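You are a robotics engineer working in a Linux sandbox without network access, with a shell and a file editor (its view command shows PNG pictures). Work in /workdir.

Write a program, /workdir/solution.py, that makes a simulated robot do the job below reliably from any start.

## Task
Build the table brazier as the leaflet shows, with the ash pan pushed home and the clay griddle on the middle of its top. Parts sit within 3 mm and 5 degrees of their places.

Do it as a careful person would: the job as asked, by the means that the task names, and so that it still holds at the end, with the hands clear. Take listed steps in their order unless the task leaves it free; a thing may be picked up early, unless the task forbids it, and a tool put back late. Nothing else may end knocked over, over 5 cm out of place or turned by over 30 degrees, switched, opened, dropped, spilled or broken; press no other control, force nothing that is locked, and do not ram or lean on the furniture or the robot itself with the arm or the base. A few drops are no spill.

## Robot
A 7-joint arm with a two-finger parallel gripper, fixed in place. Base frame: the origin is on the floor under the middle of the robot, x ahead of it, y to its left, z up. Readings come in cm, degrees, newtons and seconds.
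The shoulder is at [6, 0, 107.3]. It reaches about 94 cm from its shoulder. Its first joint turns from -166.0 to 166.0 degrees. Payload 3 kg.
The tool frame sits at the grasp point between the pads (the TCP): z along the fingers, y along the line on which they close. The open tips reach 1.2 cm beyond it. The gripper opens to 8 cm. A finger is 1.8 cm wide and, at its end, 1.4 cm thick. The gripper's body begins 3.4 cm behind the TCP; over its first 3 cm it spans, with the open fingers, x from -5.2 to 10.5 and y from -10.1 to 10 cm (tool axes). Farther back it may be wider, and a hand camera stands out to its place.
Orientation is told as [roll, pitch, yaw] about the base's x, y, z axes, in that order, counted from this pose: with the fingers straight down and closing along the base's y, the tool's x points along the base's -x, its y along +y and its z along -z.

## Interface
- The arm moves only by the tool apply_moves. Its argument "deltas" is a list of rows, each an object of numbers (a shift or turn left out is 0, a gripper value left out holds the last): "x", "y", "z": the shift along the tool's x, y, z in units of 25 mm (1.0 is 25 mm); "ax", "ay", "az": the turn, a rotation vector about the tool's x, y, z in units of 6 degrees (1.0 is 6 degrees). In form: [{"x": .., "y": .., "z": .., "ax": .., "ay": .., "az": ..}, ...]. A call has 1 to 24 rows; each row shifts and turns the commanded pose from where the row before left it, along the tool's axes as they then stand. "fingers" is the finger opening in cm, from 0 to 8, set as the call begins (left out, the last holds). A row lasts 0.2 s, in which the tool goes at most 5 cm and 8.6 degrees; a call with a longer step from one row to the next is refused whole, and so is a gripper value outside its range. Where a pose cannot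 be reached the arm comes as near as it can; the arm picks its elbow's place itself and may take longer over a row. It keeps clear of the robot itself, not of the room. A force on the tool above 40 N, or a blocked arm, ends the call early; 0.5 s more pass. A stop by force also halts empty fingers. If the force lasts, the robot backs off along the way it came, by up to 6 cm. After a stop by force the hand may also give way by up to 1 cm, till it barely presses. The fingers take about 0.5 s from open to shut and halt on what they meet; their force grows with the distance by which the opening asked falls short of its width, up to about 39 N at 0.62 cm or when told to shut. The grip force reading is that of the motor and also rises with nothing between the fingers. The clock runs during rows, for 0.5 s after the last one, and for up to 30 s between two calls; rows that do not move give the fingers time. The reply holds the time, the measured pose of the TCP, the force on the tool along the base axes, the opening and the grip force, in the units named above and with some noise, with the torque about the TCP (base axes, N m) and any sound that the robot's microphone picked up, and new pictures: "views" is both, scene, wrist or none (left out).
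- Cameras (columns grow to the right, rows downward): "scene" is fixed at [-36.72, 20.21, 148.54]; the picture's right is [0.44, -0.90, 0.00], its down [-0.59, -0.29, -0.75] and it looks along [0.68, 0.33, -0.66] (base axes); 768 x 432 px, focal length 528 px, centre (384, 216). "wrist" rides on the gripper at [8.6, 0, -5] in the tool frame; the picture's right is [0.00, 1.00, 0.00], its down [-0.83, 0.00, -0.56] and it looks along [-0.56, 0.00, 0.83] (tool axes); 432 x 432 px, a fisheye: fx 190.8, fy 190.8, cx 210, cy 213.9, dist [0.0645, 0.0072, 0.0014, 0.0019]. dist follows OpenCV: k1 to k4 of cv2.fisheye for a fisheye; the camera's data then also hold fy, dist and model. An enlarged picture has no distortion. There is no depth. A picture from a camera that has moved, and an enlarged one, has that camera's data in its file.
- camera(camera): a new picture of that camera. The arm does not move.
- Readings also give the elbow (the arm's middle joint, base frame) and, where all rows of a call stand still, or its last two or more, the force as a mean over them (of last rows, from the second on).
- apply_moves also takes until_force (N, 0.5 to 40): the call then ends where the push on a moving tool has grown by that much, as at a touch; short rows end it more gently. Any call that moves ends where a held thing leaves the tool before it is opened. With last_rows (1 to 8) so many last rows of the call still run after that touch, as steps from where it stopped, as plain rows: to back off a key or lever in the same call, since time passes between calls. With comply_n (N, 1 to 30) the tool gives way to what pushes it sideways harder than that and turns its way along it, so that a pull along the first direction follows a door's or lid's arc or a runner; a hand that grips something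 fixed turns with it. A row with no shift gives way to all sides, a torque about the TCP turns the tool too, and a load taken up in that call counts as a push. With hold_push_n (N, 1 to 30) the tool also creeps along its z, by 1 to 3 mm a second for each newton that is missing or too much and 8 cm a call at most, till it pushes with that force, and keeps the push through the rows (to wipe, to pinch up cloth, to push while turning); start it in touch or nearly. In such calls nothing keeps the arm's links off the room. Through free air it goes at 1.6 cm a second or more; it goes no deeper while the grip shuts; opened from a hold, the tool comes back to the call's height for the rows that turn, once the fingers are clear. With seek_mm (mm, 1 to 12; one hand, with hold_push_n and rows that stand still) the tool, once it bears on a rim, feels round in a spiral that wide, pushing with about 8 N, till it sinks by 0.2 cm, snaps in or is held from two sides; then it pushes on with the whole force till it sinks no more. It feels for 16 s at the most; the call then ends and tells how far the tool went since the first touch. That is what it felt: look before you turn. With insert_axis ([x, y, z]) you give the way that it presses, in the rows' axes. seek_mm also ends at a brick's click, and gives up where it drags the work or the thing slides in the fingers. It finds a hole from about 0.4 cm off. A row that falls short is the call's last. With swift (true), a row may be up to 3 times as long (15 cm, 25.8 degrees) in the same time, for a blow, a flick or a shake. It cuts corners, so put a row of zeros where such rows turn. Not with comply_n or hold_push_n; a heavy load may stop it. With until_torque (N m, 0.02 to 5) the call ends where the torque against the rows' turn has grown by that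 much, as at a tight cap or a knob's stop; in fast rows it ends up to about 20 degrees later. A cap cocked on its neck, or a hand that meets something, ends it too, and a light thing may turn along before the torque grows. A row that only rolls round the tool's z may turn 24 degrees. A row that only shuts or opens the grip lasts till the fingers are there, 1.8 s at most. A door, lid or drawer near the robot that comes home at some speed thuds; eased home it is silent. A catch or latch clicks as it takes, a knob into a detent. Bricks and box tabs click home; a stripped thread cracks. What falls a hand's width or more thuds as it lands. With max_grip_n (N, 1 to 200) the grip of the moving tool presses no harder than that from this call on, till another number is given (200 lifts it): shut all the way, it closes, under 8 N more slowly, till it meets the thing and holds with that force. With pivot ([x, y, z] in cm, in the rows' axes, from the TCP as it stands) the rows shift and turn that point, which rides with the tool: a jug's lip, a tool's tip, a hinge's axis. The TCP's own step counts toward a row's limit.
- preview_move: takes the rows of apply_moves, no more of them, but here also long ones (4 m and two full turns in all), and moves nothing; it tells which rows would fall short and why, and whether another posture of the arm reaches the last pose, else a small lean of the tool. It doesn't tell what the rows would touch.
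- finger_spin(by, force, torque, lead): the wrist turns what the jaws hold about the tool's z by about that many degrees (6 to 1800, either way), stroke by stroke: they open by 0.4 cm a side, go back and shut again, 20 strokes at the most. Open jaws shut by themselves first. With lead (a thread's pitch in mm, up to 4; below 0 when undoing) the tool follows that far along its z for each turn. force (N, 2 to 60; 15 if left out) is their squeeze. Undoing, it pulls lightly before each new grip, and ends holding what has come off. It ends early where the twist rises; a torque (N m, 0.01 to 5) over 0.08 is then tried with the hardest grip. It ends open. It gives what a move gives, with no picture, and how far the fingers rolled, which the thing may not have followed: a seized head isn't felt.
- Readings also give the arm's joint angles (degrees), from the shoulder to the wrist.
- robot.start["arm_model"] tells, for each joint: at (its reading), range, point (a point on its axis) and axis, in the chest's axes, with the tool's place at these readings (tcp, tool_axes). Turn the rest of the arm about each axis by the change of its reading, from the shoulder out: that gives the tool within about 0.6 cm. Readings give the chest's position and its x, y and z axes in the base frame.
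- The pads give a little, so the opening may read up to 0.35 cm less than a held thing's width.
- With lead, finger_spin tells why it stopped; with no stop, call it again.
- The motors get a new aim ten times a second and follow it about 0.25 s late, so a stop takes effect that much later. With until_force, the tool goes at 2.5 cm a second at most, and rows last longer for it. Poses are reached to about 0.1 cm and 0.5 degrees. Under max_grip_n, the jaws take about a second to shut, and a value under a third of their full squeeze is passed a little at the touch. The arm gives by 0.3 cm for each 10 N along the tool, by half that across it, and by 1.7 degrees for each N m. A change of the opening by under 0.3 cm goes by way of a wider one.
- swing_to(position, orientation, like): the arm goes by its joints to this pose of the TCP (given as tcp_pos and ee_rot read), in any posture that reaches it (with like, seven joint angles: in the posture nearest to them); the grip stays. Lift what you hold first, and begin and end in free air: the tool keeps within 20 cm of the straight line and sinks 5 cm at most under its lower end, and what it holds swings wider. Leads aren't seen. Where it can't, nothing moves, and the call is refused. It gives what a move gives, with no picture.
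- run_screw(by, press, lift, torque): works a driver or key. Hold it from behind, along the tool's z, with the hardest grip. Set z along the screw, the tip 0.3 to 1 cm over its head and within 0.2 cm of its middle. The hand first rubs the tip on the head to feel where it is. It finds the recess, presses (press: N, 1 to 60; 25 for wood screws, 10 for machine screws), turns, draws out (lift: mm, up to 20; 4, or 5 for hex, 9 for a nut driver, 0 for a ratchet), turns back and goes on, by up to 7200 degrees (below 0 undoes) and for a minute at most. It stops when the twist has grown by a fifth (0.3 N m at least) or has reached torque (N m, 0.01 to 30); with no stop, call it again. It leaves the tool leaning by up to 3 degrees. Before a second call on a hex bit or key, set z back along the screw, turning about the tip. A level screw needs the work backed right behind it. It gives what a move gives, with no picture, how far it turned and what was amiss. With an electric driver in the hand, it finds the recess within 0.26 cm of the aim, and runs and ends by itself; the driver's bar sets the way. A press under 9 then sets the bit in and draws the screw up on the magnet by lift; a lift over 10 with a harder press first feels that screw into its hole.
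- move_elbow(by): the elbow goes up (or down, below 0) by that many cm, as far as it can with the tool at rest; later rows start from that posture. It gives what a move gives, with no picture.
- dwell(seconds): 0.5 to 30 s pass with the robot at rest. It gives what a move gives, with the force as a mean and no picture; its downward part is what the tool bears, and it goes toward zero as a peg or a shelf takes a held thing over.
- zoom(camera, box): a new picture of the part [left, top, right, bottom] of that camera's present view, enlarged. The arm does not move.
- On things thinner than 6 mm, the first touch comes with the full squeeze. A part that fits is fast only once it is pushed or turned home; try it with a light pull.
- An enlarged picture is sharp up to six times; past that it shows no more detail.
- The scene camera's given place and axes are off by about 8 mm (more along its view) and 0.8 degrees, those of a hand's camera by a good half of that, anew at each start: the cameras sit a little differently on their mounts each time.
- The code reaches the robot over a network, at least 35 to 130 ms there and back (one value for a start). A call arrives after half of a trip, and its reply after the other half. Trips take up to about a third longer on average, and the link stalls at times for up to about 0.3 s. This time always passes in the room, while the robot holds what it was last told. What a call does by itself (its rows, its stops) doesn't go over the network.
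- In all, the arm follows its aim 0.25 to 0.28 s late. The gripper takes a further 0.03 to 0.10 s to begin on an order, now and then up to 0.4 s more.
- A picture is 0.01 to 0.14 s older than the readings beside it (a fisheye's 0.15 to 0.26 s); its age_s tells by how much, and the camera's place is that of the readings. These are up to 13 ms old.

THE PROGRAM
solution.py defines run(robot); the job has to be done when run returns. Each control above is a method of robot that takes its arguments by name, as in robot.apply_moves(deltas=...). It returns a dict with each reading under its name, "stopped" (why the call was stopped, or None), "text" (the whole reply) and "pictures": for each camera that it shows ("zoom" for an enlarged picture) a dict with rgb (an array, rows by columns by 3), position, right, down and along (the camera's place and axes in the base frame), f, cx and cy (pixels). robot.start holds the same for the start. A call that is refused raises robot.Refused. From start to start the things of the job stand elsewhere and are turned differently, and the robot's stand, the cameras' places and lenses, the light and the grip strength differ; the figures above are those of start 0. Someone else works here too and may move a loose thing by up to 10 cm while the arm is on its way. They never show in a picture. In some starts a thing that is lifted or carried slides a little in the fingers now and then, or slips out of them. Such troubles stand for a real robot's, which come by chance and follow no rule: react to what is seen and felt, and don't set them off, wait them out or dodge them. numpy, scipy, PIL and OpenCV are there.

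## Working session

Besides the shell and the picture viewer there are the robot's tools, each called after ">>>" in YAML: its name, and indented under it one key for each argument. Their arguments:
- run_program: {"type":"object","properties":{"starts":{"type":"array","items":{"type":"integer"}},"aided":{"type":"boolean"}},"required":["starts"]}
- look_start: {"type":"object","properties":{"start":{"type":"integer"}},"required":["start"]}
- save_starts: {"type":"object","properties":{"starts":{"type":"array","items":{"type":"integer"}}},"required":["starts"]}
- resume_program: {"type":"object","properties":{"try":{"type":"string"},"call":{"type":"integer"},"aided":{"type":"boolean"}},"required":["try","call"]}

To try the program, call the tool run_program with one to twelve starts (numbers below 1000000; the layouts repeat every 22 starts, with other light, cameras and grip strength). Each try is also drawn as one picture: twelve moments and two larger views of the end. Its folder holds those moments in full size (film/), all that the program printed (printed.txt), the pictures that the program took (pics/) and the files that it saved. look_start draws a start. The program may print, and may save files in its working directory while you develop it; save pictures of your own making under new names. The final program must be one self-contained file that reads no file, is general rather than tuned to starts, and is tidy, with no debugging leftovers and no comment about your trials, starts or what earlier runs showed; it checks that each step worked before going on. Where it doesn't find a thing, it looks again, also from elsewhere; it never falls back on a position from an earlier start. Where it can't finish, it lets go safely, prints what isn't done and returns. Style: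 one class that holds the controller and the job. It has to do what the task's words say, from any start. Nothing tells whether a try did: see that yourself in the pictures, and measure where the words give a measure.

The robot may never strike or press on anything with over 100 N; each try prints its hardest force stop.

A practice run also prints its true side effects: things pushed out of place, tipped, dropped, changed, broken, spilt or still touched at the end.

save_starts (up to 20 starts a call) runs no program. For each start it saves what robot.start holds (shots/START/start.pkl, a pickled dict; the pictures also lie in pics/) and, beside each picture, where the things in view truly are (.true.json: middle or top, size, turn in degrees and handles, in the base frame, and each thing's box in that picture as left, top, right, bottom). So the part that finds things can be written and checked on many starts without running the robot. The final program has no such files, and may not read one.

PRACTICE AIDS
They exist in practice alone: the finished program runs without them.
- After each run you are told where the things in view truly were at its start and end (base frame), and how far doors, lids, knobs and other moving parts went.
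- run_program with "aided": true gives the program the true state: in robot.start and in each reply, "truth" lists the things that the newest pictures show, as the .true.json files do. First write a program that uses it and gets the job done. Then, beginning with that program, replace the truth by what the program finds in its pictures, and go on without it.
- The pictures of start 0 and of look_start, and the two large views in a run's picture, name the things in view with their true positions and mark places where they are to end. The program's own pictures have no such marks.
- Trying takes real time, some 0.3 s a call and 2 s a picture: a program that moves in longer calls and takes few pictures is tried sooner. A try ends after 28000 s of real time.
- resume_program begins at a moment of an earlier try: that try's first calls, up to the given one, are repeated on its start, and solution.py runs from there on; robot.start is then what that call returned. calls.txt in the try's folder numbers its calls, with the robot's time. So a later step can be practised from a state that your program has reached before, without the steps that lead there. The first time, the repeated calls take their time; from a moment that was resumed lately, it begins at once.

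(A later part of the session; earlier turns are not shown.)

View /workdir/runs/015_start13/film.png

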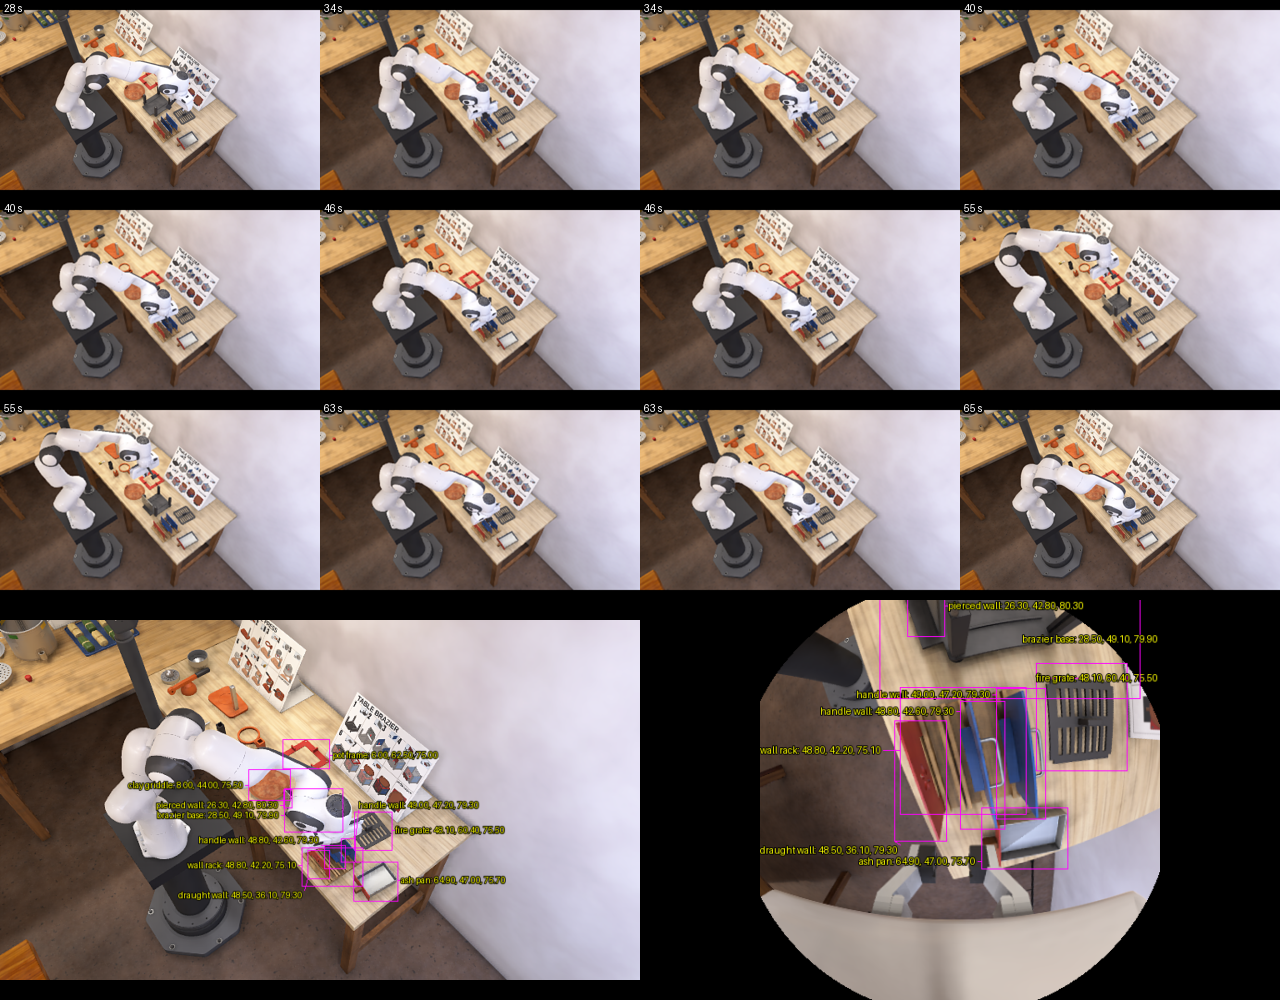

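```bash
cd /workdir && ls -la . src work && wc -l src/* && cat src/a_head.py src/b_shape.py src/c_parts.py
```

```text
.:
total 104
drwxr-xr-x  8 agent agent  4096 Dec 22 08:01 .
drwxr-xr-x 22 root  root   4096 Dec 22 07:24 ..
drwxr-xr-x  2 agent agent  4096 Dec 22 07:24 pics
drwxr-xr-x 26 agent agent  4096 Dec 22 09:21 runs
drwxr-xr-x 30 agent agent  4096 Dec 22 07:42 shots
-rw-r--r--  1 agent agent 71493 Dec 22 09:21 solution.py
drwxr-xr-x  2 agent agent  4096 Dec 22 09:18 src
drwxr-xr-x  3 agent agent  4096 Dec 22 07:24 start0
drwxr-xr-x  2 agent agent  4096 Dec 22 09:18 work

src:
total 84
drwxr-xr-x 2 agent agent  4096 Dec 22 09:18 .
drwxr-xr-x 8 agent agent  4096 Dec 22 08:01 ..
-rw-r--r-- 1 agent agent  1864 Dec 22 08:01 a_head.py
-rw-r--r-- 1 agent agent  2848 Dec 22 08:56 b_shape.py
-rw-r--r-- 1 agent agent  4674 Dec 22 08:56 c_parts.py
-rw-r--r-- 1 agent agent 13282 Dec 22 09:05 d_vision.py
-rw-r--r-- 1 agent agent  5708 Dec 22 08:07 e_arm.py
-rw-r--r-- 1 agent agent  5096 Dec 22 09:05 f_find.py
-rw-r--r-- 1 agent agent  3958 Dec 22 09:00 g_plan.py
-rw-r--r-- 1 agent agent 20728 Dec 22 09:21 h_job.py

work:
total 30104
drwxr-xr-x 2 agent agent    4096 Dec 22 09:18 .
drwxr-xr-x 8 agent agent    4096 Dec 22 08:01 ..
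-rw-r--r-- 1 agent agent    2754 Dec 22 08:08 a1.py
-rw-r--r-- 1 agent agent    1470 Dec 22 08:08 a2.py
-rw-r--r-- 1 agent agent     278 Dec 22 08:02 cal004.pkl
-rw-r--r-- 1 agent agent     278 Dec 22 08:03 cal006.pkl
-rw-r--r-- 1 agent agent    1574 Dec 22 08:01 cols.py
-rw-r--r-- 1 agent agent     666 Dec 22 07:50 crops.py
-rw-r--r-- 1 agent agent    6096 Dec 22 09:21 debug.py
-rw-r--r-- 1 agent agent    2333 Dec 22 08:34 det.py
-rw-r--r-- 1 agent agent    1836 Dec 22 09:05 det2.py
-rw-r--r-- 1 agent agent     289 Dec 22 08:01 dev.py
-rw-r--r-- 1 agent agent    1643 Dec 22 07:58 e1.py
-rw-r--r-- 1 agent agent    2014 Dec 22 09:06 found0.pkl
-rw-r--r-- 1 agent agent    2014 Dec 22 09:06 found10.pkl
-rw-r--r-- 1 agent agent    2014 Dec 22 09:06 found13.pkl
-rw-r--r-- 1 agent agent    2014 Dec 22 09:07 found14.pkl
-rw-r--r-- 1 agent agent    2014 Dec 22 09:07 found18.pkl
-rw-r--r-- 1 agent agent    2014 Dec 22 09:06 found2.pkl
-rw-r--r-- 1 agent agent    2014 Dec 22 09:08 found20.pkl
-rw-r--r-- 1 agent agent    2014 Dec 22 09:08 found21.pkl
-rw-r--r-- 1 agent agent    2014 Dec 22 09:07 found3.pkl
-rw-r--r-- 1 agent agent    2014 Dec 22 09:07 found4.pkl
-rw-r--r-- 1 agent agent    2014 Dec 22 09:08 found6.pkl
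-rw-r--r-- 1 agent agent    2014 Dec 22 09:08 found8.pkl
-rw-r--r-- 1 agent agent    1587 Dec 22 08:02 g1.py
-rw-r--r-- 1 agent agent    1064 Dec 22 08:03 g2.py
-rw-r--r-- 1 agent agent    1079 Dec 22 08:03 g3.py
-rw-r--r-- 1 agent agent    1283 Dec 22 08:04 g4.py
-rw-r--r-- 1 agent agent    8621 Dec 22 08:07 geo.py
-rw-r--r-- 1 agent agent    1759 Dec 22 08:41 layouts.py
-rw-r--r-- 1 agent agent    4044 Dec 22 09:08 lens.pkl
-rwxr-xr-x 1 agent agent     306 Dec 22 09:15 lg.sh
-rw-r--r-- 1 agent agent    3475 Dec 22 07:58 lib0.py
-rw-r--r-- 1 agent agent 2966936 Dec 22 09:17 m1.png
-rw-r--r-- 1 agent agent     792 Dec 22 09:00 make.py
-rw-r--r-- 1 agent agent     615 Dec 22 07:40 mont.py
-rw-r--r-- 1 agent agent    1793 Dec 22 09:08 o1.txt
-rw-r--r-- 1 agent agent    1797 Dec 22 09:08 o2.txt
-rw-r--r-- 1 agent agent    1379 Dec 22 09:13 off.py
-rw-r--r-- 1 agent agent 2265824 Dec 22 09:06 ov0.png
-rw-r--r-- 1 agent agent 2257687 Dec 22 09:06 ov10.png
-rw-r--r-- 1 agent agent 2253968 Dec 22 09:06 ov13.png
-rw-r--r-- 1 agent agent 2359899 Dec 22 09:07 ov14.png
-rw-r--r-- 1 agent agent 2292035 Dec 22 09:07 ov18.png
-rw-r--r-- 1 agent agent 2347930 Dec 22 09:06 ov2.png
-rw-r--r-- 1 agent agent 2282060 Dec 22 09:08 ov20.png
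-rw-r--r-- 1 agent agent 2306737 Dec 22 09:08 ov21.png
-rw-r--r-- 1 agent agent 2319443 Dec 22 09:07 ov3.png
-rw-r--r-- 1 agent agent 2289222 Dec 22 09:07 ov4.png
-rw-r--r-- 1 agent agent 2377845 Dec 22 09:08 ov6.png
-rw-r--r-- 1 agent agent 2280971 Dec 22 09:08 ov8.png
-rw-r--r-- 1 agent agent     381 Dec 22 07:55 show.py
-rw-r--r-- 1 agent agent     255 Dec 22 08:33 show2.py
-rw-r--r-- 1 agent agent    2747 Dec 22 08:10 survey_rec.py
-rw-r--r-- 1 agent agent     415 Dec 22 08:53 t1.py
-rw-r--r-- 1 agent agent    1011 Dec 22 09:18 x1.py
   75 src/a_head.py
   61 src/b_shape.py
   96 src/c_parts.py
  256 src/d_vision.py
  109 src/e_arm.py
  115 src/f_find.py
   75 src/g_plan.py
  396 src/h_job.py
 1183 total
"""Builds the table brazier.

Every part is found by fitting its shape to the hand camera's pictures, once on the
table and once more in the fingers, and is then brought home under force control.
Lengths are in cm, angles in degrees, poses are 4 x 4 matrices in the robot's frame.
"""
from itertools import product
from types import SimpleNamespace as Record

import cv2
import numpy as np
from scipy.spatial.transform import Rotation

X, Y, Z = np.eye(3)


# ---------------------------------------------------------------- poses

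def shift(x=0.0, y=0.0, z=0.0):
    pose = np.eye(4)
    pose[:3, 3] = x, y, z
    return pose


def turn(axis, degrees):
    pose = np.eye(4)
    pose[:3, :3] = cv2.Rodrigues(np.radians(degrees) * np.asarray(axis, float))[0]
    return pose


def nudge(step):
    """The pose of a shift (cm) and a rotation vector (radians)."""
    pose = shift(*step[:3])
    pose[:3, :3] = cv2.Rodrigues(np.array(step[3:], float))[0]
    return pose


def inverse(pose):
    back = np.eye(4)
    back[:3, :3] = pose[:3, :3].T
    back[:3, 3] = -pose[:3, 3] @ pose[:3, :3]
    return back


def carry(pose, points):
    return np.asarray(points, float) @ pose[:3, :3].T + pose[:3, 3]


def rotation_vector(matrix):
    return Rotation.from_matrix(matrix[:3, :3]).as_rotvec()


def gap(a, b):
    """Distance and angle between two poses."""
    between = inverse(a) @ b
    return np.linalg.norm(between[:3, 3]), np.degrees(np.linalg.norm(rotation_vector(between)))


def heading(vector):
    return np.degrees(np.arctan2(vector[1], vector[0]))


def slant(vector):
    """Angle between a unit vector and straight up."""
    return np.degrees(np.arccos(np.clip(vector[2], -1, 1)))


def wrap(degrees):
    return (degrees + 180) % 360 - 180


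def unit(vector):
    return vector / np.maximum(np.linalg.norm(vector, axis=-1, keepdims=True), 1e-9)


# ---------------------------------------------------------------- shapes

ANY, BLUE, RED, CLAY, IRON, METAL, PAPER, SHINE = range(8)


def rectangle(x0, x1, y0, y1):
    return [(x0, y0), (x1, y0), (x1, y1), (x0, y1)]


def circle(x, y, radius, sides=16):
    angles = np.arange(sides) * 2 * np.pi / sides
    return np.c_[x + radius * np.cos(angles), y + radius * np.sin(angles)]


def prism(outline, low, high, tint, place=np.eye(4), holes=(), ends=(0, 1), blocks=None):
    """An outline (anticlockwise) drawn out along z: its edges, and boxes that fill it.

    An edge is its two ends and the normals of its two faces. `ends` tells which of the
    lower and upper rims stand free.
    """
    edges = []
    for ring in [np.array(outline, float)] + [np.array(hole, float)[::-1] for hole in holes]:
        along = unit(np.roll(ring, -1, 0) - ring)
        outward = np.c_[along[:, 1], -along[:, 0], np.zeros(len(ring))]
        for i, corner in enumerate(ring):
            following = ring[(i + 1) % len(ring)]
            for end in ends:
                height = high if end else low
                edges.append([(*corner, height), (*following, height), outward[i], Z if end else -Z])
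            if np.cross(outward[i - 1], outward[i])[2] > 0 and high - low > 0.5:
                edges.append([(*corner, low), (*corner, high), outward[i - 1], outward[i]])
    edges = np.array(edges, float) @ place[:3, :3].T
    edges[:, :2] += place[:3, 3]
    if blocks is None:
        (x0, y0), (x1, y1) = np.min(outline, 0), np.max(outline, 0)
        blocks = [(x0, x1, y0, y1)]
    corners = [carry(place, [(x0, y0, low), (x1, y1, high)]) for x0, x1, y0, y1 in blocks]
    return Record(edges=edges, tint=tint, boxes=[(c.min(0), c.max(0)) for c in corners])


def block(x0, x1, y0, y1, z0, z1, tint, **options):
    return prism(rectangle(x0, x1, y0, y1), z0, z1, tint, **options)


def shape(*solids, spacing=0.3):
    """A part: points along its edges, to fit to pictures, and boxes, to hide things and to avoid."""
    rows, tints, owners = [], [], []
    for number, solid in enumerate(solids):
        for start, end, first, second in solid.edges:
            count = max(1, int(round(np.linalg.norm(end - start) / spacing)))
            for fraction in (np.arange(count) + 0.5) / count:
                rows.append([start + fraction * (end - start), unit(end - start), first, second])
            tints += [solid.tint] * count
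            owners += [number] * count
    rows = np.array(rows)
    return Record(points=rows[:, 0], tangents=rows[:, 1], first=rows[:, 2], second=rows[:, 3],
                  tints=np.array(tints), owners=np.array(owners),
                  boxes=np.array([box for solid in solids for box in solid.boxes]),
                  box_owners=np.array([n for n, solid in enumerate(solids) for _ in solid.boxes]))


# ---------------------------------------------------------------- the kit

FLOOR, POST_TOP, PIN_TOP = 1.8, 10.9, 11.9     # heights on the base, from the table
GROOVE = 6.6                                   # from the base's middle to a wall's plane
WALL_HEIGHT, LEDGE = 9.0, 3.8                  # from a wall's lower edge
HANDLE_OUT, HANDLE_UP = 1.7, 6.8
RACK_FLOOR, RACK_SLOTS = 0.8, (-6.0, -2.75, 0.45, 5.05)
FRAME_HEIGHT = 2.1
UPRIGHT = turn(X, 90)
QUARTERS = [turn(Z, angle) for angle in (0, 90, 180, 270)]


def fourfold(corner):
    return [tuple(carry(quarter, (*point, 0))[:2]) for quarter in QUARTERS for point in corner]


def rounded_square(half, radius):
    return fourfold(circle(half - radius, half - radius, radius, 8)[:3])


def base_shape():
    """Origin on the table amid the posts; the apron points along -y."""
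    plate = rounded_square(7.8, 0.8)
    plate[9:9] = [(-5, -7.8), (-5, -10.5), (5, -10.5), (5, -7.8)]
    solids = [prism(plate, 1.2, FLOOR - 0.02, IRON, blocks=[(-7.8, 7.8, -7.8, 7.8), (-5, 5, -10.5, -7.8)])]
    for quarter in QUARTERS:
        solids += [block(5.8, 7.39, 5.8, 7.39, FLOOR, POST_TOP - 0.01, IRON, place=quarter, ends=(1,)),
                   prism(circle(6.95, 6.95, 0.3, 12), POST_TOP, PIN_TOP - 0.12, ANY, place=quarter, ends=(1,))]
    return shape(*solids)


def wall_shape(tint, notch=False, handle=False):
    """Origin amid the lower edge, z up, y towards the outside. Bare steel mirrors, so its top edge shines."""
    plate = [(6, 0), (6.3, 0.6), (6.3, WALL_HEIGHT), (-6.3, WALL_HEIGHT), (-6.3, 0.6), (-6, 0)]
    blocks = None
    if notch:
        plate += [(-4.3, 0), (-4.3, 3), (4.3, 3), (4.3, 0)]
        blocks = [(-6.3, 6.3, 3, WALL_HEIGHT), (-6.3, -4.3, 0, 3), (4.3, 6.3, 0, 3)]
    solids = [prism(plate, -0.1, 0.1, tint, place=UPRIGHT, blocks=blocks)]
    if tint == ANY:
        solids.append(block(-6.3, 6.3, -0.1, 0.1, WALL_HEIGHT + 0.002, WALL_HEIGHT + 0.004, SHINE))
    if handle:
        rod = circle(0, 0, 0.2, 12)
        solids += [block(-4, 4, -1.5, -0.1, LEDGE - 0.25, LEDGE, tint),
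                   prism(rod, -2.1, 2.1, METAL, place=shift(0, HANDLE_OUT, HANDLE_UP) @ turn(Y, 90), ends=())]
        solids += [prism(rod, 0.1, 1.3, METAL, place=shift(x, 0, HANDLE_UP) @ turn(X, -90), ends=())
                   for x in (-2.5, 2.5)]
    return shape(*solids)


def pan_shape():
    """Origin under the middle of the front plate's back; the tray lies along +y."""
    return shape(block(-3.98, 3.98, 0, 12.03, 0, 2.32, METAL), block(-4.8, 4.8, -0.22, 0, 0, 3.4, RED),
                 block(-0.65, 0.65, -2.72, -0.22, 0.5, 2.48, CLAY))


def grate_shape():
    """The fin stands along x."""
    slots = [rectangle(x - 0.4, x + 0.4, y, y + 4.2) for x in np.arange(-3, 4) * 1.5 for y in (-5, 0.8)]
    return shape(prism(fourfold([(6.3, 5.65), (5.65, 5.65), (5.65, 6.3)]), 0, 0.4, IRON, holes=slots),
                 block(-1.3, 1.3, -0.48, 0.48, 0.4, 3, IRON, ends=(1,)), spacing=0.4)


def frame_shape():
    holes = [rounded_square(5.2, 0.3)] + [circle(x, y, 0.4, 12) for x, y in fourfold([(6.95, 6.95)])]
    bands = [(-7.8, 7.8, 5.2, 7.8), (-7.8, 7.8, -7.8, -5.2), (5.2, 7.8, -5.2, 5.2), (-7.8, -5.2, -5.2, 5.2)]
    return shape(prism(rounded_square(7.8, 0.5), 0, 0.3, RED, holes=holes, blocks=bands),
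                 *[block(5.32, 7.68, -0.28, 0.28, 0.3, FRAME_HEIGHT - 0.03, RED, place=quarter, ends=(1,))
                   for quarter in QUARTERS])


def griddle_shape():
    """The lugs stand on the x axis."""
    dish = [(-x, x, -y, y) for x, y in ((8.0, 2.1), (7.1, 4.2), (5.8, 5.8), (4.2, 7.1), (2.1, 8.0))]
    return shape(prism(circle(0, 0, 8.3, 90), 1.25, 1.28, CLAY, blocks=dish),
                 *[block(7.25, 8.1, -1.5, 1.5, 1.3, 2.95, CLAY, place=half, ends=(1,)) for half in QUARTERS[::2]])


def rack_shape():
    ribs = [block(-7.46, 7.46, y + side - 0.28, y + side + 0.28, RACK_FLOOR, 2.2, ANY, ends=(1,))
            for y in RACK_SLOTS for side in (-0.48, 0.48)]
    return shape(block(-7.5, 7.5, -8, 8, 0, RACK_FLOOR, ANY), *ribs, spacing=0.6)


def leaflet_shape():
    """Origin amid the lower edge; the board lies in the x-y plane and faces +z."""
    return shape(block(-21, 21, 0, 30, -0.3, 0, PAPER), spacing=1.0)


SHAPES = {"base": base_shape(), "pierced wall": wall_shape(ANY), "handle wall": wall_shape(BLUE, handle=True),
          "draught wall": wall_shape(RED, notch=True), "ash pan": pan_shape(), "grate": grate_shape(),
          "pot frame": frame_shape(), "griddle": griddle_shape(), "rack": rack_shape(),
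          "leaflet": leaflet_shape()}
LEAFLET = shift(3, 20.3, 0.45) @ turn(X, 60.6)      # where it leans, seen from the base
```

```bash
cd /workdir && cat src/d_vision.py src/e_arm.py
```

```text
# ---------------------------------------------------------------- pictures

def ramp(value, none, full):
    return np.clip((value - none) / (full - none), 0, 1)


def tint_maps(rgb):
    """For each tint, how well the colours go with it, from 0 to 1."""
    logs = np.log(rgb + 6.0)
    red, yellow = logs[..., 0] - logs[..., 1], logs[..., 1] - logs[..., 2]
    light = rgb.mean(-1)
    grey = ramp(red, 0.30, 0.18) * ramp(red, -0.25, -0.12) * ramp(yellow, 0.24, 0.14)
    maps = {ANY: np.ones_like(red),
            BLUE: ramp(-red - yellow, 0.05, 0.35),
            RED: ramp(red - yellow, 0.15, 0.4) * ramp(red, 0.3, 0.55),
            CLAY: ramp(red, 0.30, 0.42) * ramp(red - yellow, 0.65, 0.45) * ramp(red - yellow, -0.15, 0.0),
            IRON: grey * ramp(light, 165, 125),
            METAL: np.maximum(grey, 0.35),
            PAPER: ramp(yellow, 0.19, 0.12) * ramp(np.abs(red), 0.25, 0.15) * ramp(light, 120, 160),
            SHINE: ramp(np.abs(yellow), 0.24, 0.14) * ramp(red, 0.25, 0.15) * ramp(light, 105, 150)}
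    return np.stack([maps[tint] for tint in sorted(maps)], -1).astype(np.float32)


def project(view, points):
    """Pixels of points that are given in the camera's frame."""
    x, y, z = np.moveaxis(points, -1, 0)
    if view.dist is None:
        scale = view.f / np.maximum(z, 1e-3)
    else:
        radius = np.maximum(np.hypot(x, y), 1e-9)
        angle = np.arctan2(radius, z)
        scale = view.f * angle * np.polyval([*view.dist[::-1], 1], angle * angle) / radius
    return np.stack([view.cx + scale * x, view.cy + scale * y], -1)


def in_picture(view, points, pixels, margin):
    height, width = view.rgb.shape[:2]
    u, v = np.moveaxis(pixels, -1, 0)
    inside = (u > margin) & (v > margin) & (u < width - margin - 1) & (v < height - margin - 1)
    return inside & (points[..., 2] > view.cone * np.linalg.norm(points, axis=-1))


def sample(image, pixels):
    pixels = pixels.astype(np.float32)
    return cv2.remap(image, pixels[..., 0], pixels[..., 1], cv2.INTER_LINEAR,
                     borderMode=cv2.BORDER_REPLICATE)


def crossed(boxes, eye, points):
    """For each point and box: does the box stand between the point and the eye?"""
    ray = (eye - points).astype(np.float32)
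    ray[np.abs(ray) < 1e-6] = 1e-6
    enter, leave = np.float32(0.004), np.float32(1)
    for axis in range(3):
        a, b = ((boxes[:, side, axis].astype(np.float32) - points[:, axis, None].astype(np.float32))
                / ray[:, axis, None] for side in (0, 1))
        enter, leave = np.maximum(enter, np.minimum(a, b)), np.minimum(leave, np.maximum(a, b))
    return enter < leave


def hidden(points, eye, screens):
    """Which points the screens (pairs of pose and boxes) hide from the eye."""
    result = np.zeros(len(points), bool)
    for pose, boxes in screens:
        back = inverse(pose)
        result |= crossed(boxes, carry(back, eye), carry(back, points)).any(1)
    return result


def outline(view, camera, part, pose, screens):
    """The points of a part that make up its outline in a view: numbers, pixels, outward normals."""
    to_camera = inverse(camera) @ pose
    eye = inverse(to_camera)[:3, 3]
    sight = eye - part.points
    faces = (np.sum(sight * part.first, 1) > 0) != (np.sum(sight * part.second, 1) > 0)
    index = np.flatnonzero(faces)
    points = carry(to_camera, part.points[index])
    index = index[in_picture(view, points, project(view, points), 4)]
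    covered = crossed(part.boxes, eye, part.points[index]) & (part.owners[index, None] != part.box_owners)
    index = index[~covered.any(1)]
    index = index[~hidden(carry(pose, part.points[index]), camera[:3, 3], screens)]
    points = part.points[index]
    pixels = project(view, carry(to_camera, points))
    along = project(view, carry(to_camera, points + 0.02 * part.tangents[index])) - pixels
    normals = unit(along[:, ::-1] * (1, -1))
    out = np.cross(part.tangents[index], unit(sight[index]))
    out *= np.sign(np.sum(out * (part.first[index] + part.second[index]), 1))[:, None]
    step = np.sum((project(view, carry(to_camera, points + 0.02 * unit(out))) - pixels) * normals, 1)
    return index, pixels, normals * np.sign(step)[:, None], np.maximum(np.abs(step) / 0.02, 1e-3)


def find_edges(view, pixels, normals, tints, reach):
    """Looks across an outline for the step from the part's tint to another.

    Gives each step's offset along the normal (pixels) and how clear it is (0 to 1).
    """
    span = int(np.ceil(min(reach.max(), 60))) + 4
    steps = np.arange(-span, span + 1.0)
    lines = pixels[:, None] + steps[None, :, None] * normals[:, None]
    side = 1.2 * (normals[:, ::-1] * (1, -1))[:, None]
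    colours = sum(sample(view.rgb, lines + k * side) for k in (-1, 0, 1)) / 3
    own = np.take_along_axis(tint_maps(colours), tints[:, None, None], 2)[..., 0]
    slope = np.linalg.norm(colours[:, 2:] - colours[:, :-2], axis=2)
    before, here, after = slope[:, 1:-3], slope[:, 2:-2], slope[:, 3:-1]
    inner = np.max([own[:, :-6], own[:, 1:-5], own[:, 2:-4] * (tints == SHINE)[:, None]], 0)
    outer = np.where((tints == ANY)[:, None], 0.5, np.minimum(own[:, 6:], own[:, 5:-1]))
    clear = here ** 2 / (here ** 2 + 18.0 ** 2) * inner * (1 - 0.6 * outer)
    clear *= (here >= before) & (here > after)
    offsets = steps[3:-3] + 0.5 * (before - after) / np.minimum(before + after - 2 * here, -1e-6)
    near = np.exp(-(steps[3:-3] / reach[:, None]) ** 2) * (np.abs(steps[3:-3]) <= reach[:, None] + 1)
    best = np.argmax(clear * near * np.sqrt(here), 1)[:, None]
    pick = lambda values: np.take_along_axis(values, best, 1)[:, 0]
    return np.clip(pick(offsets), -span, span), pick(clear * (near > 0))


def match(view, camera, part, pose, screens, reach):
    """Pairs a part's outline with the edges in a view, up to `reach` cm from it."""
    index, pixels, normals, scale = outline(view, camera, part, pose, screens + [view.hand])
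    if len(index) < 3:
        return None
    offsets, clear = find_edges(view, pixels, normals, part.tints[index], np.maximum(reach * scale, 2.5))
    return Record(index=index, pixels=pixels, normals=normals, scale=scale, offsets=offsets, clear=clear)


def support(views, part, pose, screens):
    """The share of a part's visible outline that lies on edges, and the number of points in that outline."""
    found = [match(view, view.camera, part, pose, screens, 0.1) for view in views]
    hits = [(m.clear > 0.12) & (np.abs(m.offsets) < np.maximum(1.1, 0.06 * m.scale)) for m in found if m]
    hits = np.concatenate(hits + [[False]])
    return float(hits.mean()), len(hits)


def fit(views, part, pose, freedom, reaches, screens, pivot=None, lens_freedom=None):
    """Moves a part until its outline lies on the edges in the views.

    `freedom` tells how far (cm, degrees) it may well be off along and about the axes of `pivot`.
    With `lens_freedom`, the camera's seat on the hand is corrected too. Gives both results.
    """
    pivot = pose if pivot is None else pivot
    spread = np.r_[freedom, np.zeros(6) if lens_freedom is None else lens_freedom]
    stiffness = 1 / np.maximum(spread * np.tile(np.repeat([1, np.pi / 180], 3), 2), 1e-6) ** 2
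    local, state = inverse(pivot) @ pose, np.zeros(12)
    for reach in reaches:
        pose = pivot @ nudge(state[:6]) @ local
        square, pull = np.diag(stiffness), -stiffness * state
        for view in views:
            camera = view.camera @ nudge(state[6:])
            m = match(view, camera, part, pose, screens, reach)
            if m is None:
                continue
            world = carry(pose, part.points[m.index])
            points = carry(inverse(camera), world)
            slope = np.stack([np.sum((project(view, points + 1e-3 * axis) - m.pixels) * m.normals, 1)
                              for axis in np.eye(3)], 1) / 1e-3
            own = slope @ camera[:3, :3].T @ pivot[:3, :3]
            lever = carry(inverse(pivot), world) - state[:3]
            rows = np.c_[own, np.cross(lever, own), -slope, -np.cross(points, slope)]
            weight = m.clear / (1 + (m.offsets / np.maximum(0.5 * reach * m.scale, 0.8)) ** 2) ** 2
            weight /= 3 + (m.scale * (0.03 + 0.4 * reach)) ** 2
            square += rows.T @ (rows * weight[:, None])
            pull += rows.T @ (weight * m.offsets)
        state += np.linalg.solve(square, pull)
    return pivot @ nudge(state[:6]) @ local, nudge(state[6:])


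def filling(part):
    """Points inside a part, with their tints and their weights."""
    inside, tints = [], []
    for (low, high), owner in zip(part.boxes, part.box_owners):
        counts = np.maximum(1, np.round((high - low) / 0.7)).astype(int)
        lattice = np.stack(np.meshgrid(*[(np.arange(n) + 0.5) / n for n in counts]), -1).reshape(-1, 3)
        inside.append(low + lattice * (high - low))
        tints += [part.tints[part.owners == owner][0]] * len(lattice)
    inside, tints = np.concatenate(inside), np.array(tints)
    weights = np.bincount(tints)[tints] ** -0.8 * np.select([tints == ANY, tints == METAL], [0.001, 0.4], 1)
    return inside, tints, weights / weights.sum()


def tinted(views, part, pose, screens):
    """How well the colours where a part should show go with its tints, from 0 to 1."""
    points, tints, weights = (values[::3] for values in filling(part))
    points, total, seen = carry(pose, points), 0.0, 1e-3
    for view in views:
        local = carry(inverse(view.camera), points)
        pixels = project(view, local)
        vote = weights * in_picture(view, local, pixels, 1) * ~hidden(points, view.camera[:3, 3], screens + [view.hand])
        total += vote @ tint_maps(sample(view.rgb, pixels[None]))[0, np.arange(len(tints)), tints]
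        seen += vote.sum()
    return total / seen


def stencil(part, rest):
    """Points that should show a resting part's tints, and, weighted below zero, points that should not."""
    inside, tints, weights = filling(part)
    inside = carry(rest, inside)
    around = (inside[:, None] + 1.1 * np.array([X, Y, -X, -Y])).reshape(-1, 3)
    free = np.ones(len(around), bool)
    for height in (-0.6, 0, 0.6):
        local = carry(inverse(rest), around + height * Z)[:, None]
        free &= ~np.all((local > part.boxes[:, 0] - 0.4) & (local < part.boxes[:, 1] + 0.4), 2).any(1)
    against = np.repeat(weights, 4)[free]
    return (np.r_[inside, around[free]], np.r_[tints, np.repeat(tints, 4)[free]],
            np.r_[weights, -0.5 * against / against.sum()])


def uncovered(view, screens):
    """1 for the pixels that show none of the screens, else 0."""
    mask = np.ones(view.rgb.shape[:2], np.float32)
    lattice = np.array(list(product((0, 0.5, 1), repeat=3)))
    for pose, boxes in screens:
        for low, high in boxes:
            points = carry(inverse(view.camera) @ pose, low + lattice * (high - low))
            pixels = project(view, points[points[:, 2] > 0])
            if len(pixels) > 2:
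                cv2.fillConvexPoly(mask, cv2.convexHull(np.round(pixels).astype(np.int32)), 0)
    return mask


def likely_poses(views, part, rest, yaws, centre, radius, screens, count=20):
    """Places round `centre` at which the views agree on a part's tints, the best first."""
    cell, storey = 0.4, 0.8
    points, tints, weights = stencil(part, rest)
    half = int(np.linalg.norm(points[:, :2], axis=1).max() / cell) + 2
    cells = int(radius / cell)
    line = np.arange(-cells - half, cells + half + 1) * cell
    storeys = (points[:, 2] // storey).astype(int)
    maps = [(np.log(0.1 + tint_maps(view.rgb)), uncovered(view, screens + [view.hand])) for view in views]
    layers = []
    for number, tint in set(zip(storeys, tints)):
        chosen = (storeys == number) & (tints == tint)
        grid = np.stack(np.meshgrid(line, line, points[chosen, 2].mean()), -1)[:, :, 0] + centre
        total, seen = 0.3 * np.log(0.2), 0.3
        for view, (logs, mask) in zip(views, maps):
            local = carry(inverse(view.camera), grid)
            pixels = project(view, local)
            vote = sample(mask, pixels) * in_picture(view, local, pixels, 1)
            total, seen = total + vote * sample(logs[..., tint], pixels), seen + vote
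        layers.append(((np.exp(total / seen) - 0.1).astype(np.float32), chosen))
    peaks = []
    for yaw in yaws:
        spots = np.round(carry(turn(Z, yaw), points)[:, :2] / cell).astype(int) + half
        score = 0
        for layer, chosen in layers:
            mask = np.zeros((2 * half + 1, 2 * half + 1), np.float32)
            np.add.at(mask, (spots[chosen, 1], spots[chosen, 0]), weights[chosen])
            score = score + cv2.matchTemplate(layer, mask, cv2.TM_CCORR)
        for row, column in np.argwhere((score == cv2.dilate(score, np.ones((5, 5)))) & (score > 0.1)):
            place = centre + cell * np.array([column - cells, row - cells, 0])
            peaks.append((score[row, column], yaw, place))
    kept = []
    for score, yaw, place in sorted(peaks, key=lambda peak: -peak[0]):
        if all(np.linalg.norm(place - other) > 1.5 or abs(wrap(yaw - angle)) > 16 for angle, other in kept):
            kept.append((yaw, place))
            if len(kept) == count:
                break
    return [shift(*place) @ turn(Z, yaw) @ rest for yaw, place in kept]
# ---------------------------------------------------------------- arm and hand

DOWN = turn(Y, 180)                            # the tool with its fingers straight down
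TIP = 1.15                                     # how far the finger tips reach beyond the TCP
CAMERA_MOUNT = shift(8.62, 0, -5.04) @ turn(Y, -34.27) @ turn(Z, 90)
HAND = np.array([[(-2.3, -10.2, -6), (2.3, 10.2, -3.4)], [(-3.1, -10.2, -10.5), (3.1, 10.2, -6)],
                 [(-5.3, -1.8, -8.8), (-2, 1.8, -3.9)], [(6.9, -1.4, -9), (10.6, 1.4, -4.6)],
                 [(3, -0.7, -10.2), (7, 0.7, -6.5)], [(-4.5, -9.5, -15), (4.5, 10.2, -10.5)]])


def hand_boxes(opening):
    """The hand's body and fingers in the tool frame."""
    half = opening / 2
    finger = np.array([[(-0.9, half, -0.9), (0.9, half + 1.4, TIP)],
                       [(-1.05, half + 0.4, -3.4), (1.05, half + 2.3, -0.9)]])
    return np.concatenate([HAND, finger, np.sort(finger * (1, -1, 1), axis=1)])


def blocks_at(pose, boxes):
    """Boxes as rows of centre, three axes and half sizes."""
    rows = np.empty((len(boxes), 5, 3))
    rows[:, 0], rows[:, 1:4], rows[:, 4] = carry(pose, boxes.mean(1)), pose[:3, :3].T, np.ptp(boxes, axis=1) / 2
    return rows


def clearance(these, those):
    """The least gap between two sets of blocks, below zero if they overlap (separating axes)."""
    radius = np.linalg.norm(these[:, None, 4], axis=2) + np.linalg.norm(those[:, 4], axis=1)
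    i, j = np.nonzero(np.linalg.norm(these[:, None, 0] - those[:, 0], axis=2) < radius + 4)
    if not len(i):
        return 4.0
    a, b = these[i], those[j]
    mixed = np.cross(a[:, 1:4, None], b[:, None, 1:4]).reshape(-1, 9, 3)
    axes = np.concatenate([a[:, 1:4], b[:, 1:4], unit(mixed + 1e-7 * a[:, 1:2])], 1)
    width = sum(np.abs(axes @ c[:, 1:4].transpose(0, 2, 1)) @ c[:, 4, :, None] for c in (a, b))
    apart = np.abs(axes @ (a[:, 0] - b[:, 0])[:, :, None]) - width
    return min(4.0, float(apart.max(1).min()))


def lowest(blocks):
    return float(np.min(blocks[:, 0, 2] - np.sum(np.abs(blocks[:, 1:4, 2]) * blocks[:, 4], 1)))


def arm_from(start):
    """The arm's joints in the robot's frame, from the readings at the start."""
    model, chest = start["arm_model"], np.array(start["chest position"])
    tool = shift(*(chest + model["tcp"]))
    tool[:3, :3] = Rotation.from_matrix(np.transpose(model["tool_axes"])).as_matrix()
    return Record(at=np.radians(model["at"]), limits=np.radians(model["range"]).T, tool=tool,
                  points=chest + model["point"], axes=unit(np.array(model["axis"])))


def forward(arm, joints):
    """For rows of joint angles (radians): tool poses, and each joint's point and axis."""
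    frame = np.tile(np.eye(4), (len(joints), 1, 1))
    points, axes = np.empty((2, len(joints), 7, 3))
    for n, (point, axis) in enumerate(zip(arm.points, arm.axes)):
        points[:, n], axes[:, n] = frame[:, :3, :3] @ point + frame[:, :3, 3], frame[:, :3, :3] @ axis
        angle = (joints[:, n] - arm.at[n])[:, None, None]
        skew = np.cross(np.eye(3), axis)
        step = np.tile(np.eye(4), (len(joints), 1, 1))
        step[:, :3, :3] += np.sin(angle) * skew + (1 - np.cos(angle)) * (skew @ skew)
        step[:, :3, 3] = point - step[:, :3, :3] @ point
        frame = frame @ step
    return frame @ arm.tool, points, axes


def postures(arm, poses, seeds=None):
    """Joint angles with the elbow up for these tool poses, and for each the room left (degrees).

    The room is the least distance of a joint from its end or of the elbow from straight;
    it is below zero where the pose is out of reach.
    """
    poses = np.reshape(poses, (-1, 4, 4))
    low, high = arm.limits.copy()
    low[3], low[5] = np.radians(27), np.radians(-20)
    if seeds is None:
        bearing = heading((poses[:, :3, 3] - 12 * poses[:, :3, 2] - arm.points[0]).T)
        level = Rotation.from_matrix(poses[:, :3, :3] @ DOWN[:3, :3]).as_quat()
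        yaw = 2 * np.degrees(np.arctan2(level[:, 2], level[:, 3]))
        seeds = np.tile([0.0, 25, 0, 100, 0, 60, 0], (len(poses), 1))
        seeds[:, 0], seeds[:, 6] = bearing, wrap(bearing - yaw + 45) - 45
        seeds = np.radians(seeds)
    joints = np.array(np.broadcast_to(seeds, (len(poses), 7)))
    for sweep in range(40):
        reached, points, axes = forward(arm, joints)
        twist = Rotation.from_matrix(poses[:, :3, :3] @ reached[:, :3, :3].transpose(0, 2, 1)).as_rotvec()
        error = np.c_[poses[:, :3, 3] - reached[:, :3, 3], 30 * twist]
        jacobian = np.concatenate([np.cross(axes, reached[:, None, :3, 3] - points), 30 * axes], 2)
        wish = 0.3 * (np.exp(-5 * (joints - low)) - np.exp(-5 * (high - joints)))
        wish[:, 2] -= 0.3 * joints[:, 2]
        wish *= sweep < 30
        square = jacobian.transpose(0, 2, 1) @ jacobian + np.eye(6) * (8 if sweep < 12 else 0.5)
        rest = error[..., None] - jacobian.transpose(0, 2, 1) @ wish[..., None]
        step = wish + (jacobian @ np.linalg.solve(square, rest))[..., 0]
        step /= np.maximum(1, np.abs(step).max(1, keepdims=True) / 0.35)
        joints = np.clip(joints + step, low, high)
    room = np.degrees(np.minimum(joints - low, high - joints).min(1))
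    return joints, np.where(np.linalg.norm(error, axis=1) < 0.05, room, -1.0)


def wrist_blocks(arm, joints):
    """Blocks round the forearm and the wrist."""
    _, (points,), (axes,) = forward(arm, joints[None])
    outward = unit(points[6] - points[5] - axes[6] * np.dot(points[6] - points[5], axes[6]))
    return np.array([[points[5] + 4.2 * outward, outward, axes[5], axes[6], (9.4, 5.5, 6)],
                     [points[5] - 14 * axes[4], axes[4], axes[5], np.cross(axes[4], axes[5]), (18, 10, 5)]])
```

```bash
cd /workdir && cat src/f_find.py src/g_plan.py
```

```text
# ---------------------------------------------------------------- finding the parts

ROUGH, FINE = (1.5, 1.1, 0.8, 0.6, 0.4, 0.3, 0.2), (0.5, 0.4, 0.3, 0.2, 0.15, 0.1, 0.07, 0.05)
FLAT, IN_SLOT, PROPPED = (3, 3, 0.01, 0, 0, 20), (3, 2, 0.01, 0.4, 0, 10), (3, 3, 1, 10, 8, 20)
SLOT = np.array([[(-7.5, -0.8, -0.1), (7.5, 0.8, 1.4)]])
IN_RACK = shift(z=RACK_FLOOR)
HANDLE_ON_TOP = shift(0, 4.35, 2.43) @ turn(X, 105)
RESTS = {"base": [(np.eye(4), 360)], "ash pan": [(shift(y=-4.65), 360)], "grate": [(np.eye(4), 180)],
         "pot frame": [(np.eye(4), 90)], "griddle": [(np.eye(4), 180)], "draught wall": [(IN_RACK, 180)],
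         "handle wall": [(HANDLE_ON_TOP, 360)]}


def thing(kind, pose):
    return Record(kind=kind, part=SHAPES[kind], pose=pose, placed=False)


def middle(item):
    return carry(item.pose, (item.part.boxes.min((0, 1)) + item.part.boxes.max((0, 1))) / 2)


def points_of(item):
    return carry(item.pose, item.part.points)


def lies(item):
    return item.kind.endswith("wall") and slant(item.pose[:3, 2]) > 30


def screens_of(things, *left_out):
    return [(other.pose, other.part.boxes) for other in things if all(other is not item for item in left_out)]


def settled(views, item, reaches, screens):
    """The item as it fits the views best, resting as it does now, with its share of matched outline."""
    if lies(item):
        freedom, pivot = PROPPED, item.pose @ shift(z=WALL_HEIGHT / 2) @ turn(X, -90)
    elif item.kind.endswith("wall"):
        freedom, pivot = IN_SLOT, item.pose
        screens = screens + [(item.pose, SLOT)]
    else:
        freedom, pivot = FLAT, shift(*middle(item))
    result = thing(item.kind, fit(views, item.part, item.pose, freedom, reaches, screens, pivot)[0])
    share, count = support(views, item.part, result.pose, screens)
    result.tint = tinted(views, item.part, result.pose, screens)
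    result.score = share * count / (count + 15) * ramp(result.tint, 0, 0.7)
    return result


def twins(item):
    """Poses in which a part looks nearly as it does in this one."""
    if item.kind == "griddle":
        moves = [turn(Z, angle) for angle in range(0, 180, 12)]
    elif item.kind in ("base", "grate"):
        moves = QUARTERS
    elif item.kind == "handle wall" and lies(item):
        about = shift(*middle(item))
        return [about @ quarter @ inverse(about) @ item.pose for quarter in QUARTERS]
    elif item.kind == "handle wall":
        moves = QUARTERS[::2]
    elif item.kind == "ash pan":
        moves = [np.eye(4), shift(y=12) @ turn(Z, 180)]
    else:
        moves = QUARTERS[:1]
    return [item.pose @ move for move in moves]


def nearest(views, point, count):
    """The views that show a point best."""
    def remoteness(view):
        local = carry(inverse(view.camera), point)
        return np.linalg.norm(local) + 100 * (not in_picture(view, local, project(view, local), 25) or local[1] > 0.3 * local[2])
    return sorted(views, key=remoteness)[:count]


def overlaps(item, others):
    """Does the item take up room that another thing has?"""
    blocks = blocks_at(item.pose, item.part.boxes)
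    return any(np.linalg.norm(middle(other) - middle(item)) < 1.5
               or clearance(blocks, blocks_at(other.pose, other.part.boxes)) < -0.7
               for other in others if "rack" not in (item.kind, other.kind))


def best_of(views, kind, guesses, others):
    """The best of the fits that begin at these guesses, or None."""
    screens = screens_of(others)

    def ranked(poses, reaches):
        items = [thing(kind, pose) for pose in poses]
        items = [settled(nearest(views, middle(item), 4), item, reaches, screens) for item in items]
        return sorted((item for item in items if not overlaps(item, others)), key=lambda item: -item.score)

    first = ranked(guesses, ROUGH)[:2]
    second = ranked([pose for item in first for pose in twins(item)], ROUGH[1:] + FINE[4:6])
    return second[0] if second else None


def search(views, kind, centre, radius, others):
    """The likeliest part of this kind round a point on the table, or None."""
    wide = [view for view in views if view.dist is not None]
    screens = screens_of([other for other in others if other.kind != "rack"])
    guesses = [pose for rest, period in RESTS.get(kind, ())
               for pose in likely_poses(wide, SHAPES[kind], rest, np.arange(0, period, 10), centre, radius, screens)]
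    racked = [other for other in others if other.kind.endswith("wall") and not lies(other) and not other.placed]
    for wall in racked[:1]:
        level = shift(*wall.pose[:3, 3]) @ turn(Z, heading(wall.pose[:3, 0]))
        for half in QUARTERS[::2]:
            if kind == "rack":
                guesses += [level @ half @ shift(0, -slot, -RACK_FLOOR) for slot in RACK_SLOTS]
            elif kind.endswith("wall"):
                guesses += [level @ shift(y=y) @ half for y in np.arange(-12, 12.1, 1.2) if abs(y) > 2]
    if kind == "base":
        guesses += [pose @ turn(Z, angle) for pose in guesses[:3] for angle in range(10, 90, 10)]
    return best_of(views, kind, guesses, others)


# ---------------------------------------------------------------- grips and places

PAD = 0.3                                      # from the TCP to the middle of the pads
OUT_OF_WALL = shift(z=HANDLE_UP) @ turn(X, -90)
WALL_PLACES = {side: turn(Z, angle) @ shift(0, GROOVE, FLOOR)
               for side, angle in (("back", 0), ("left", 90), ("front", 180), ("right", -90))}
PLACES = {"pierced wall": WALL_PLACES["back"], "draught wall": WALL_PLACES["front"],
          "ash pan": shift(0, -GROOVE - 0.1, FLOOR), "grate": shift(z=FLOOR + LEDGE),
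          "pot frame": shift(z=POST_TOP), "griddle": shift(z=POST_TOP + FRAME_HEIGHT)}
SYMMETRY = {"pierced wall": QUARTERS[::2], "draught wall": QUARTERS[::2], "handle wall": QUARTERS[:1],
            "ash pan": QUARTERS[:1], "grate": QUARTERS[::2], "pot frame": QUARTERS, "griddle": QUARTERS[::2]}


def pinch(x, y, floor, yaw, tilt, width, spare, cost=0.0, frame=np.eye(4), roll=0):
    """A grip whose finger tips end just above `floor`. At yaw 0 it closes along the part's y."""
    lean = np.radians(abs(tilt))
    height = floor + (TIP - PAD) * np.cos(lean) + 0.9 * np.sin(lean)
    pose = frame @ shift(x, y, height) @ turn(Z, yaw) @ DOWN @ turn(Y, tilt) @ turn(X, roll) @ shift(z=-PAD)
    return Record(pose=pose, width=width, opening=width + spare, cost=cost + abs(tilt) / 60)


def grips_for(item):
    """The ways to hold a part as it rests."""
    if lies(item):
        return [pinch(0, 0, 0.3, yaw, tilt, 5.4, 1.3, frame=OUT_OF_WALL)
                for yaw in (90, -90) for tilt in range(-30, 31, 10)]
    if item.kind.endswith("wall"):
        return [pinch(0, 0, HANDLE_UP + 0.55, yaw, tilt, 0.2, 1.5) for yaw in (0, 180) for tilt in range(-30, 31, 10)]
    if item.kind == "ash pan":
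        return [pinch(0, -1.6, 0.55, yaw, tilt, 1.3, 2.0) for yaw in (90, -90) for tilt in range(-45, 46, 9)]
    if item.kind == "grate":
        return [pinch(0, 0, 1.55, yaw, tilt, 2.6 if yaw % 180 else 0.96, 2.0, 0.2 * (yaw % 180 > 0))
                for yaw in (0, 90, 180, 270) for tilt in range(-40, 41, 10)]
    if item.kind == "pot frame":
        return [pinch(6.5, 0, 0.5, yaw, tilt, 2.36, 1.8, frame=quarter)
                for quarter in QUARTERS for yaw in (90, -90) for tilt in (-15, 0, 15)]
    return [pinch(7.68, 0, 1.45, yaw, tilt, 0.85, 1.8, frame=half)
            for half in QUARTERS[::2] for yaw in (90, -90) for tilt in (-15, 0, 15)]


def way_home(kind, goal):
    """The poses through which a part comes to its place, from a start in free air."""
    if kind == "ash pan":
        return [goal @ shift(0, -y, 0.3) for y in (13, 9, 5)]
    height = {"grate": 7.3, "pot frame": 2.0, "griddle": 1.5}.get(kind, POST_TOP - FLOOR + 1.0)
    return [shift(z=z) @ goal for z in (height, height / 2, 0)]


def between(start, goal, length, angle):
    """Even steps from one pose to another, none longer than these."""
    distance, turned = gap(start, goal)
    count = int(max(distance / length, turned / angle)) + 1
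    step = inverse(start) @ goal
    whole = np.r_[step[:3, 3], rotation_vector(step)]
    return [start @ nudge(whole * (n + 1) / count) for n in range(count)]


def paced(poses, length, angle):
    """Steps of an even size along a chain of poses, with a soft start and end."""
    sizes = [max(distance / length, turned / angle, 1e-6) for distance, turned in map(gap, poses, poses[1:])]
    marks = np.r_[0, np.cumsum(sizes)]
    speeds = np.ones(int(marks[-1]) + 2)
    speeds[[0, -1]] = 0.5
    steps = []
    for mark in np.cumsum(speeds) / speeds.sum() * marks[-1]:
        n = min(np.searchsorted(marks, mark, side="right") - 1, len(sizes) - 1)
        step = inverse(poses[n]) @ poses[n + 1]
        steps.append(poses[n] @ nudge(np.r_[step[:3, 3], rotation_vector(step)] * (mark - marks[n]) / sizes[n]))
    return steps


def blocks_of(things):
    return np.concatenate([blocks_at(item.pose, item.part.boxes) for item in things] + [np.zeros((0, 5, 3))])
```

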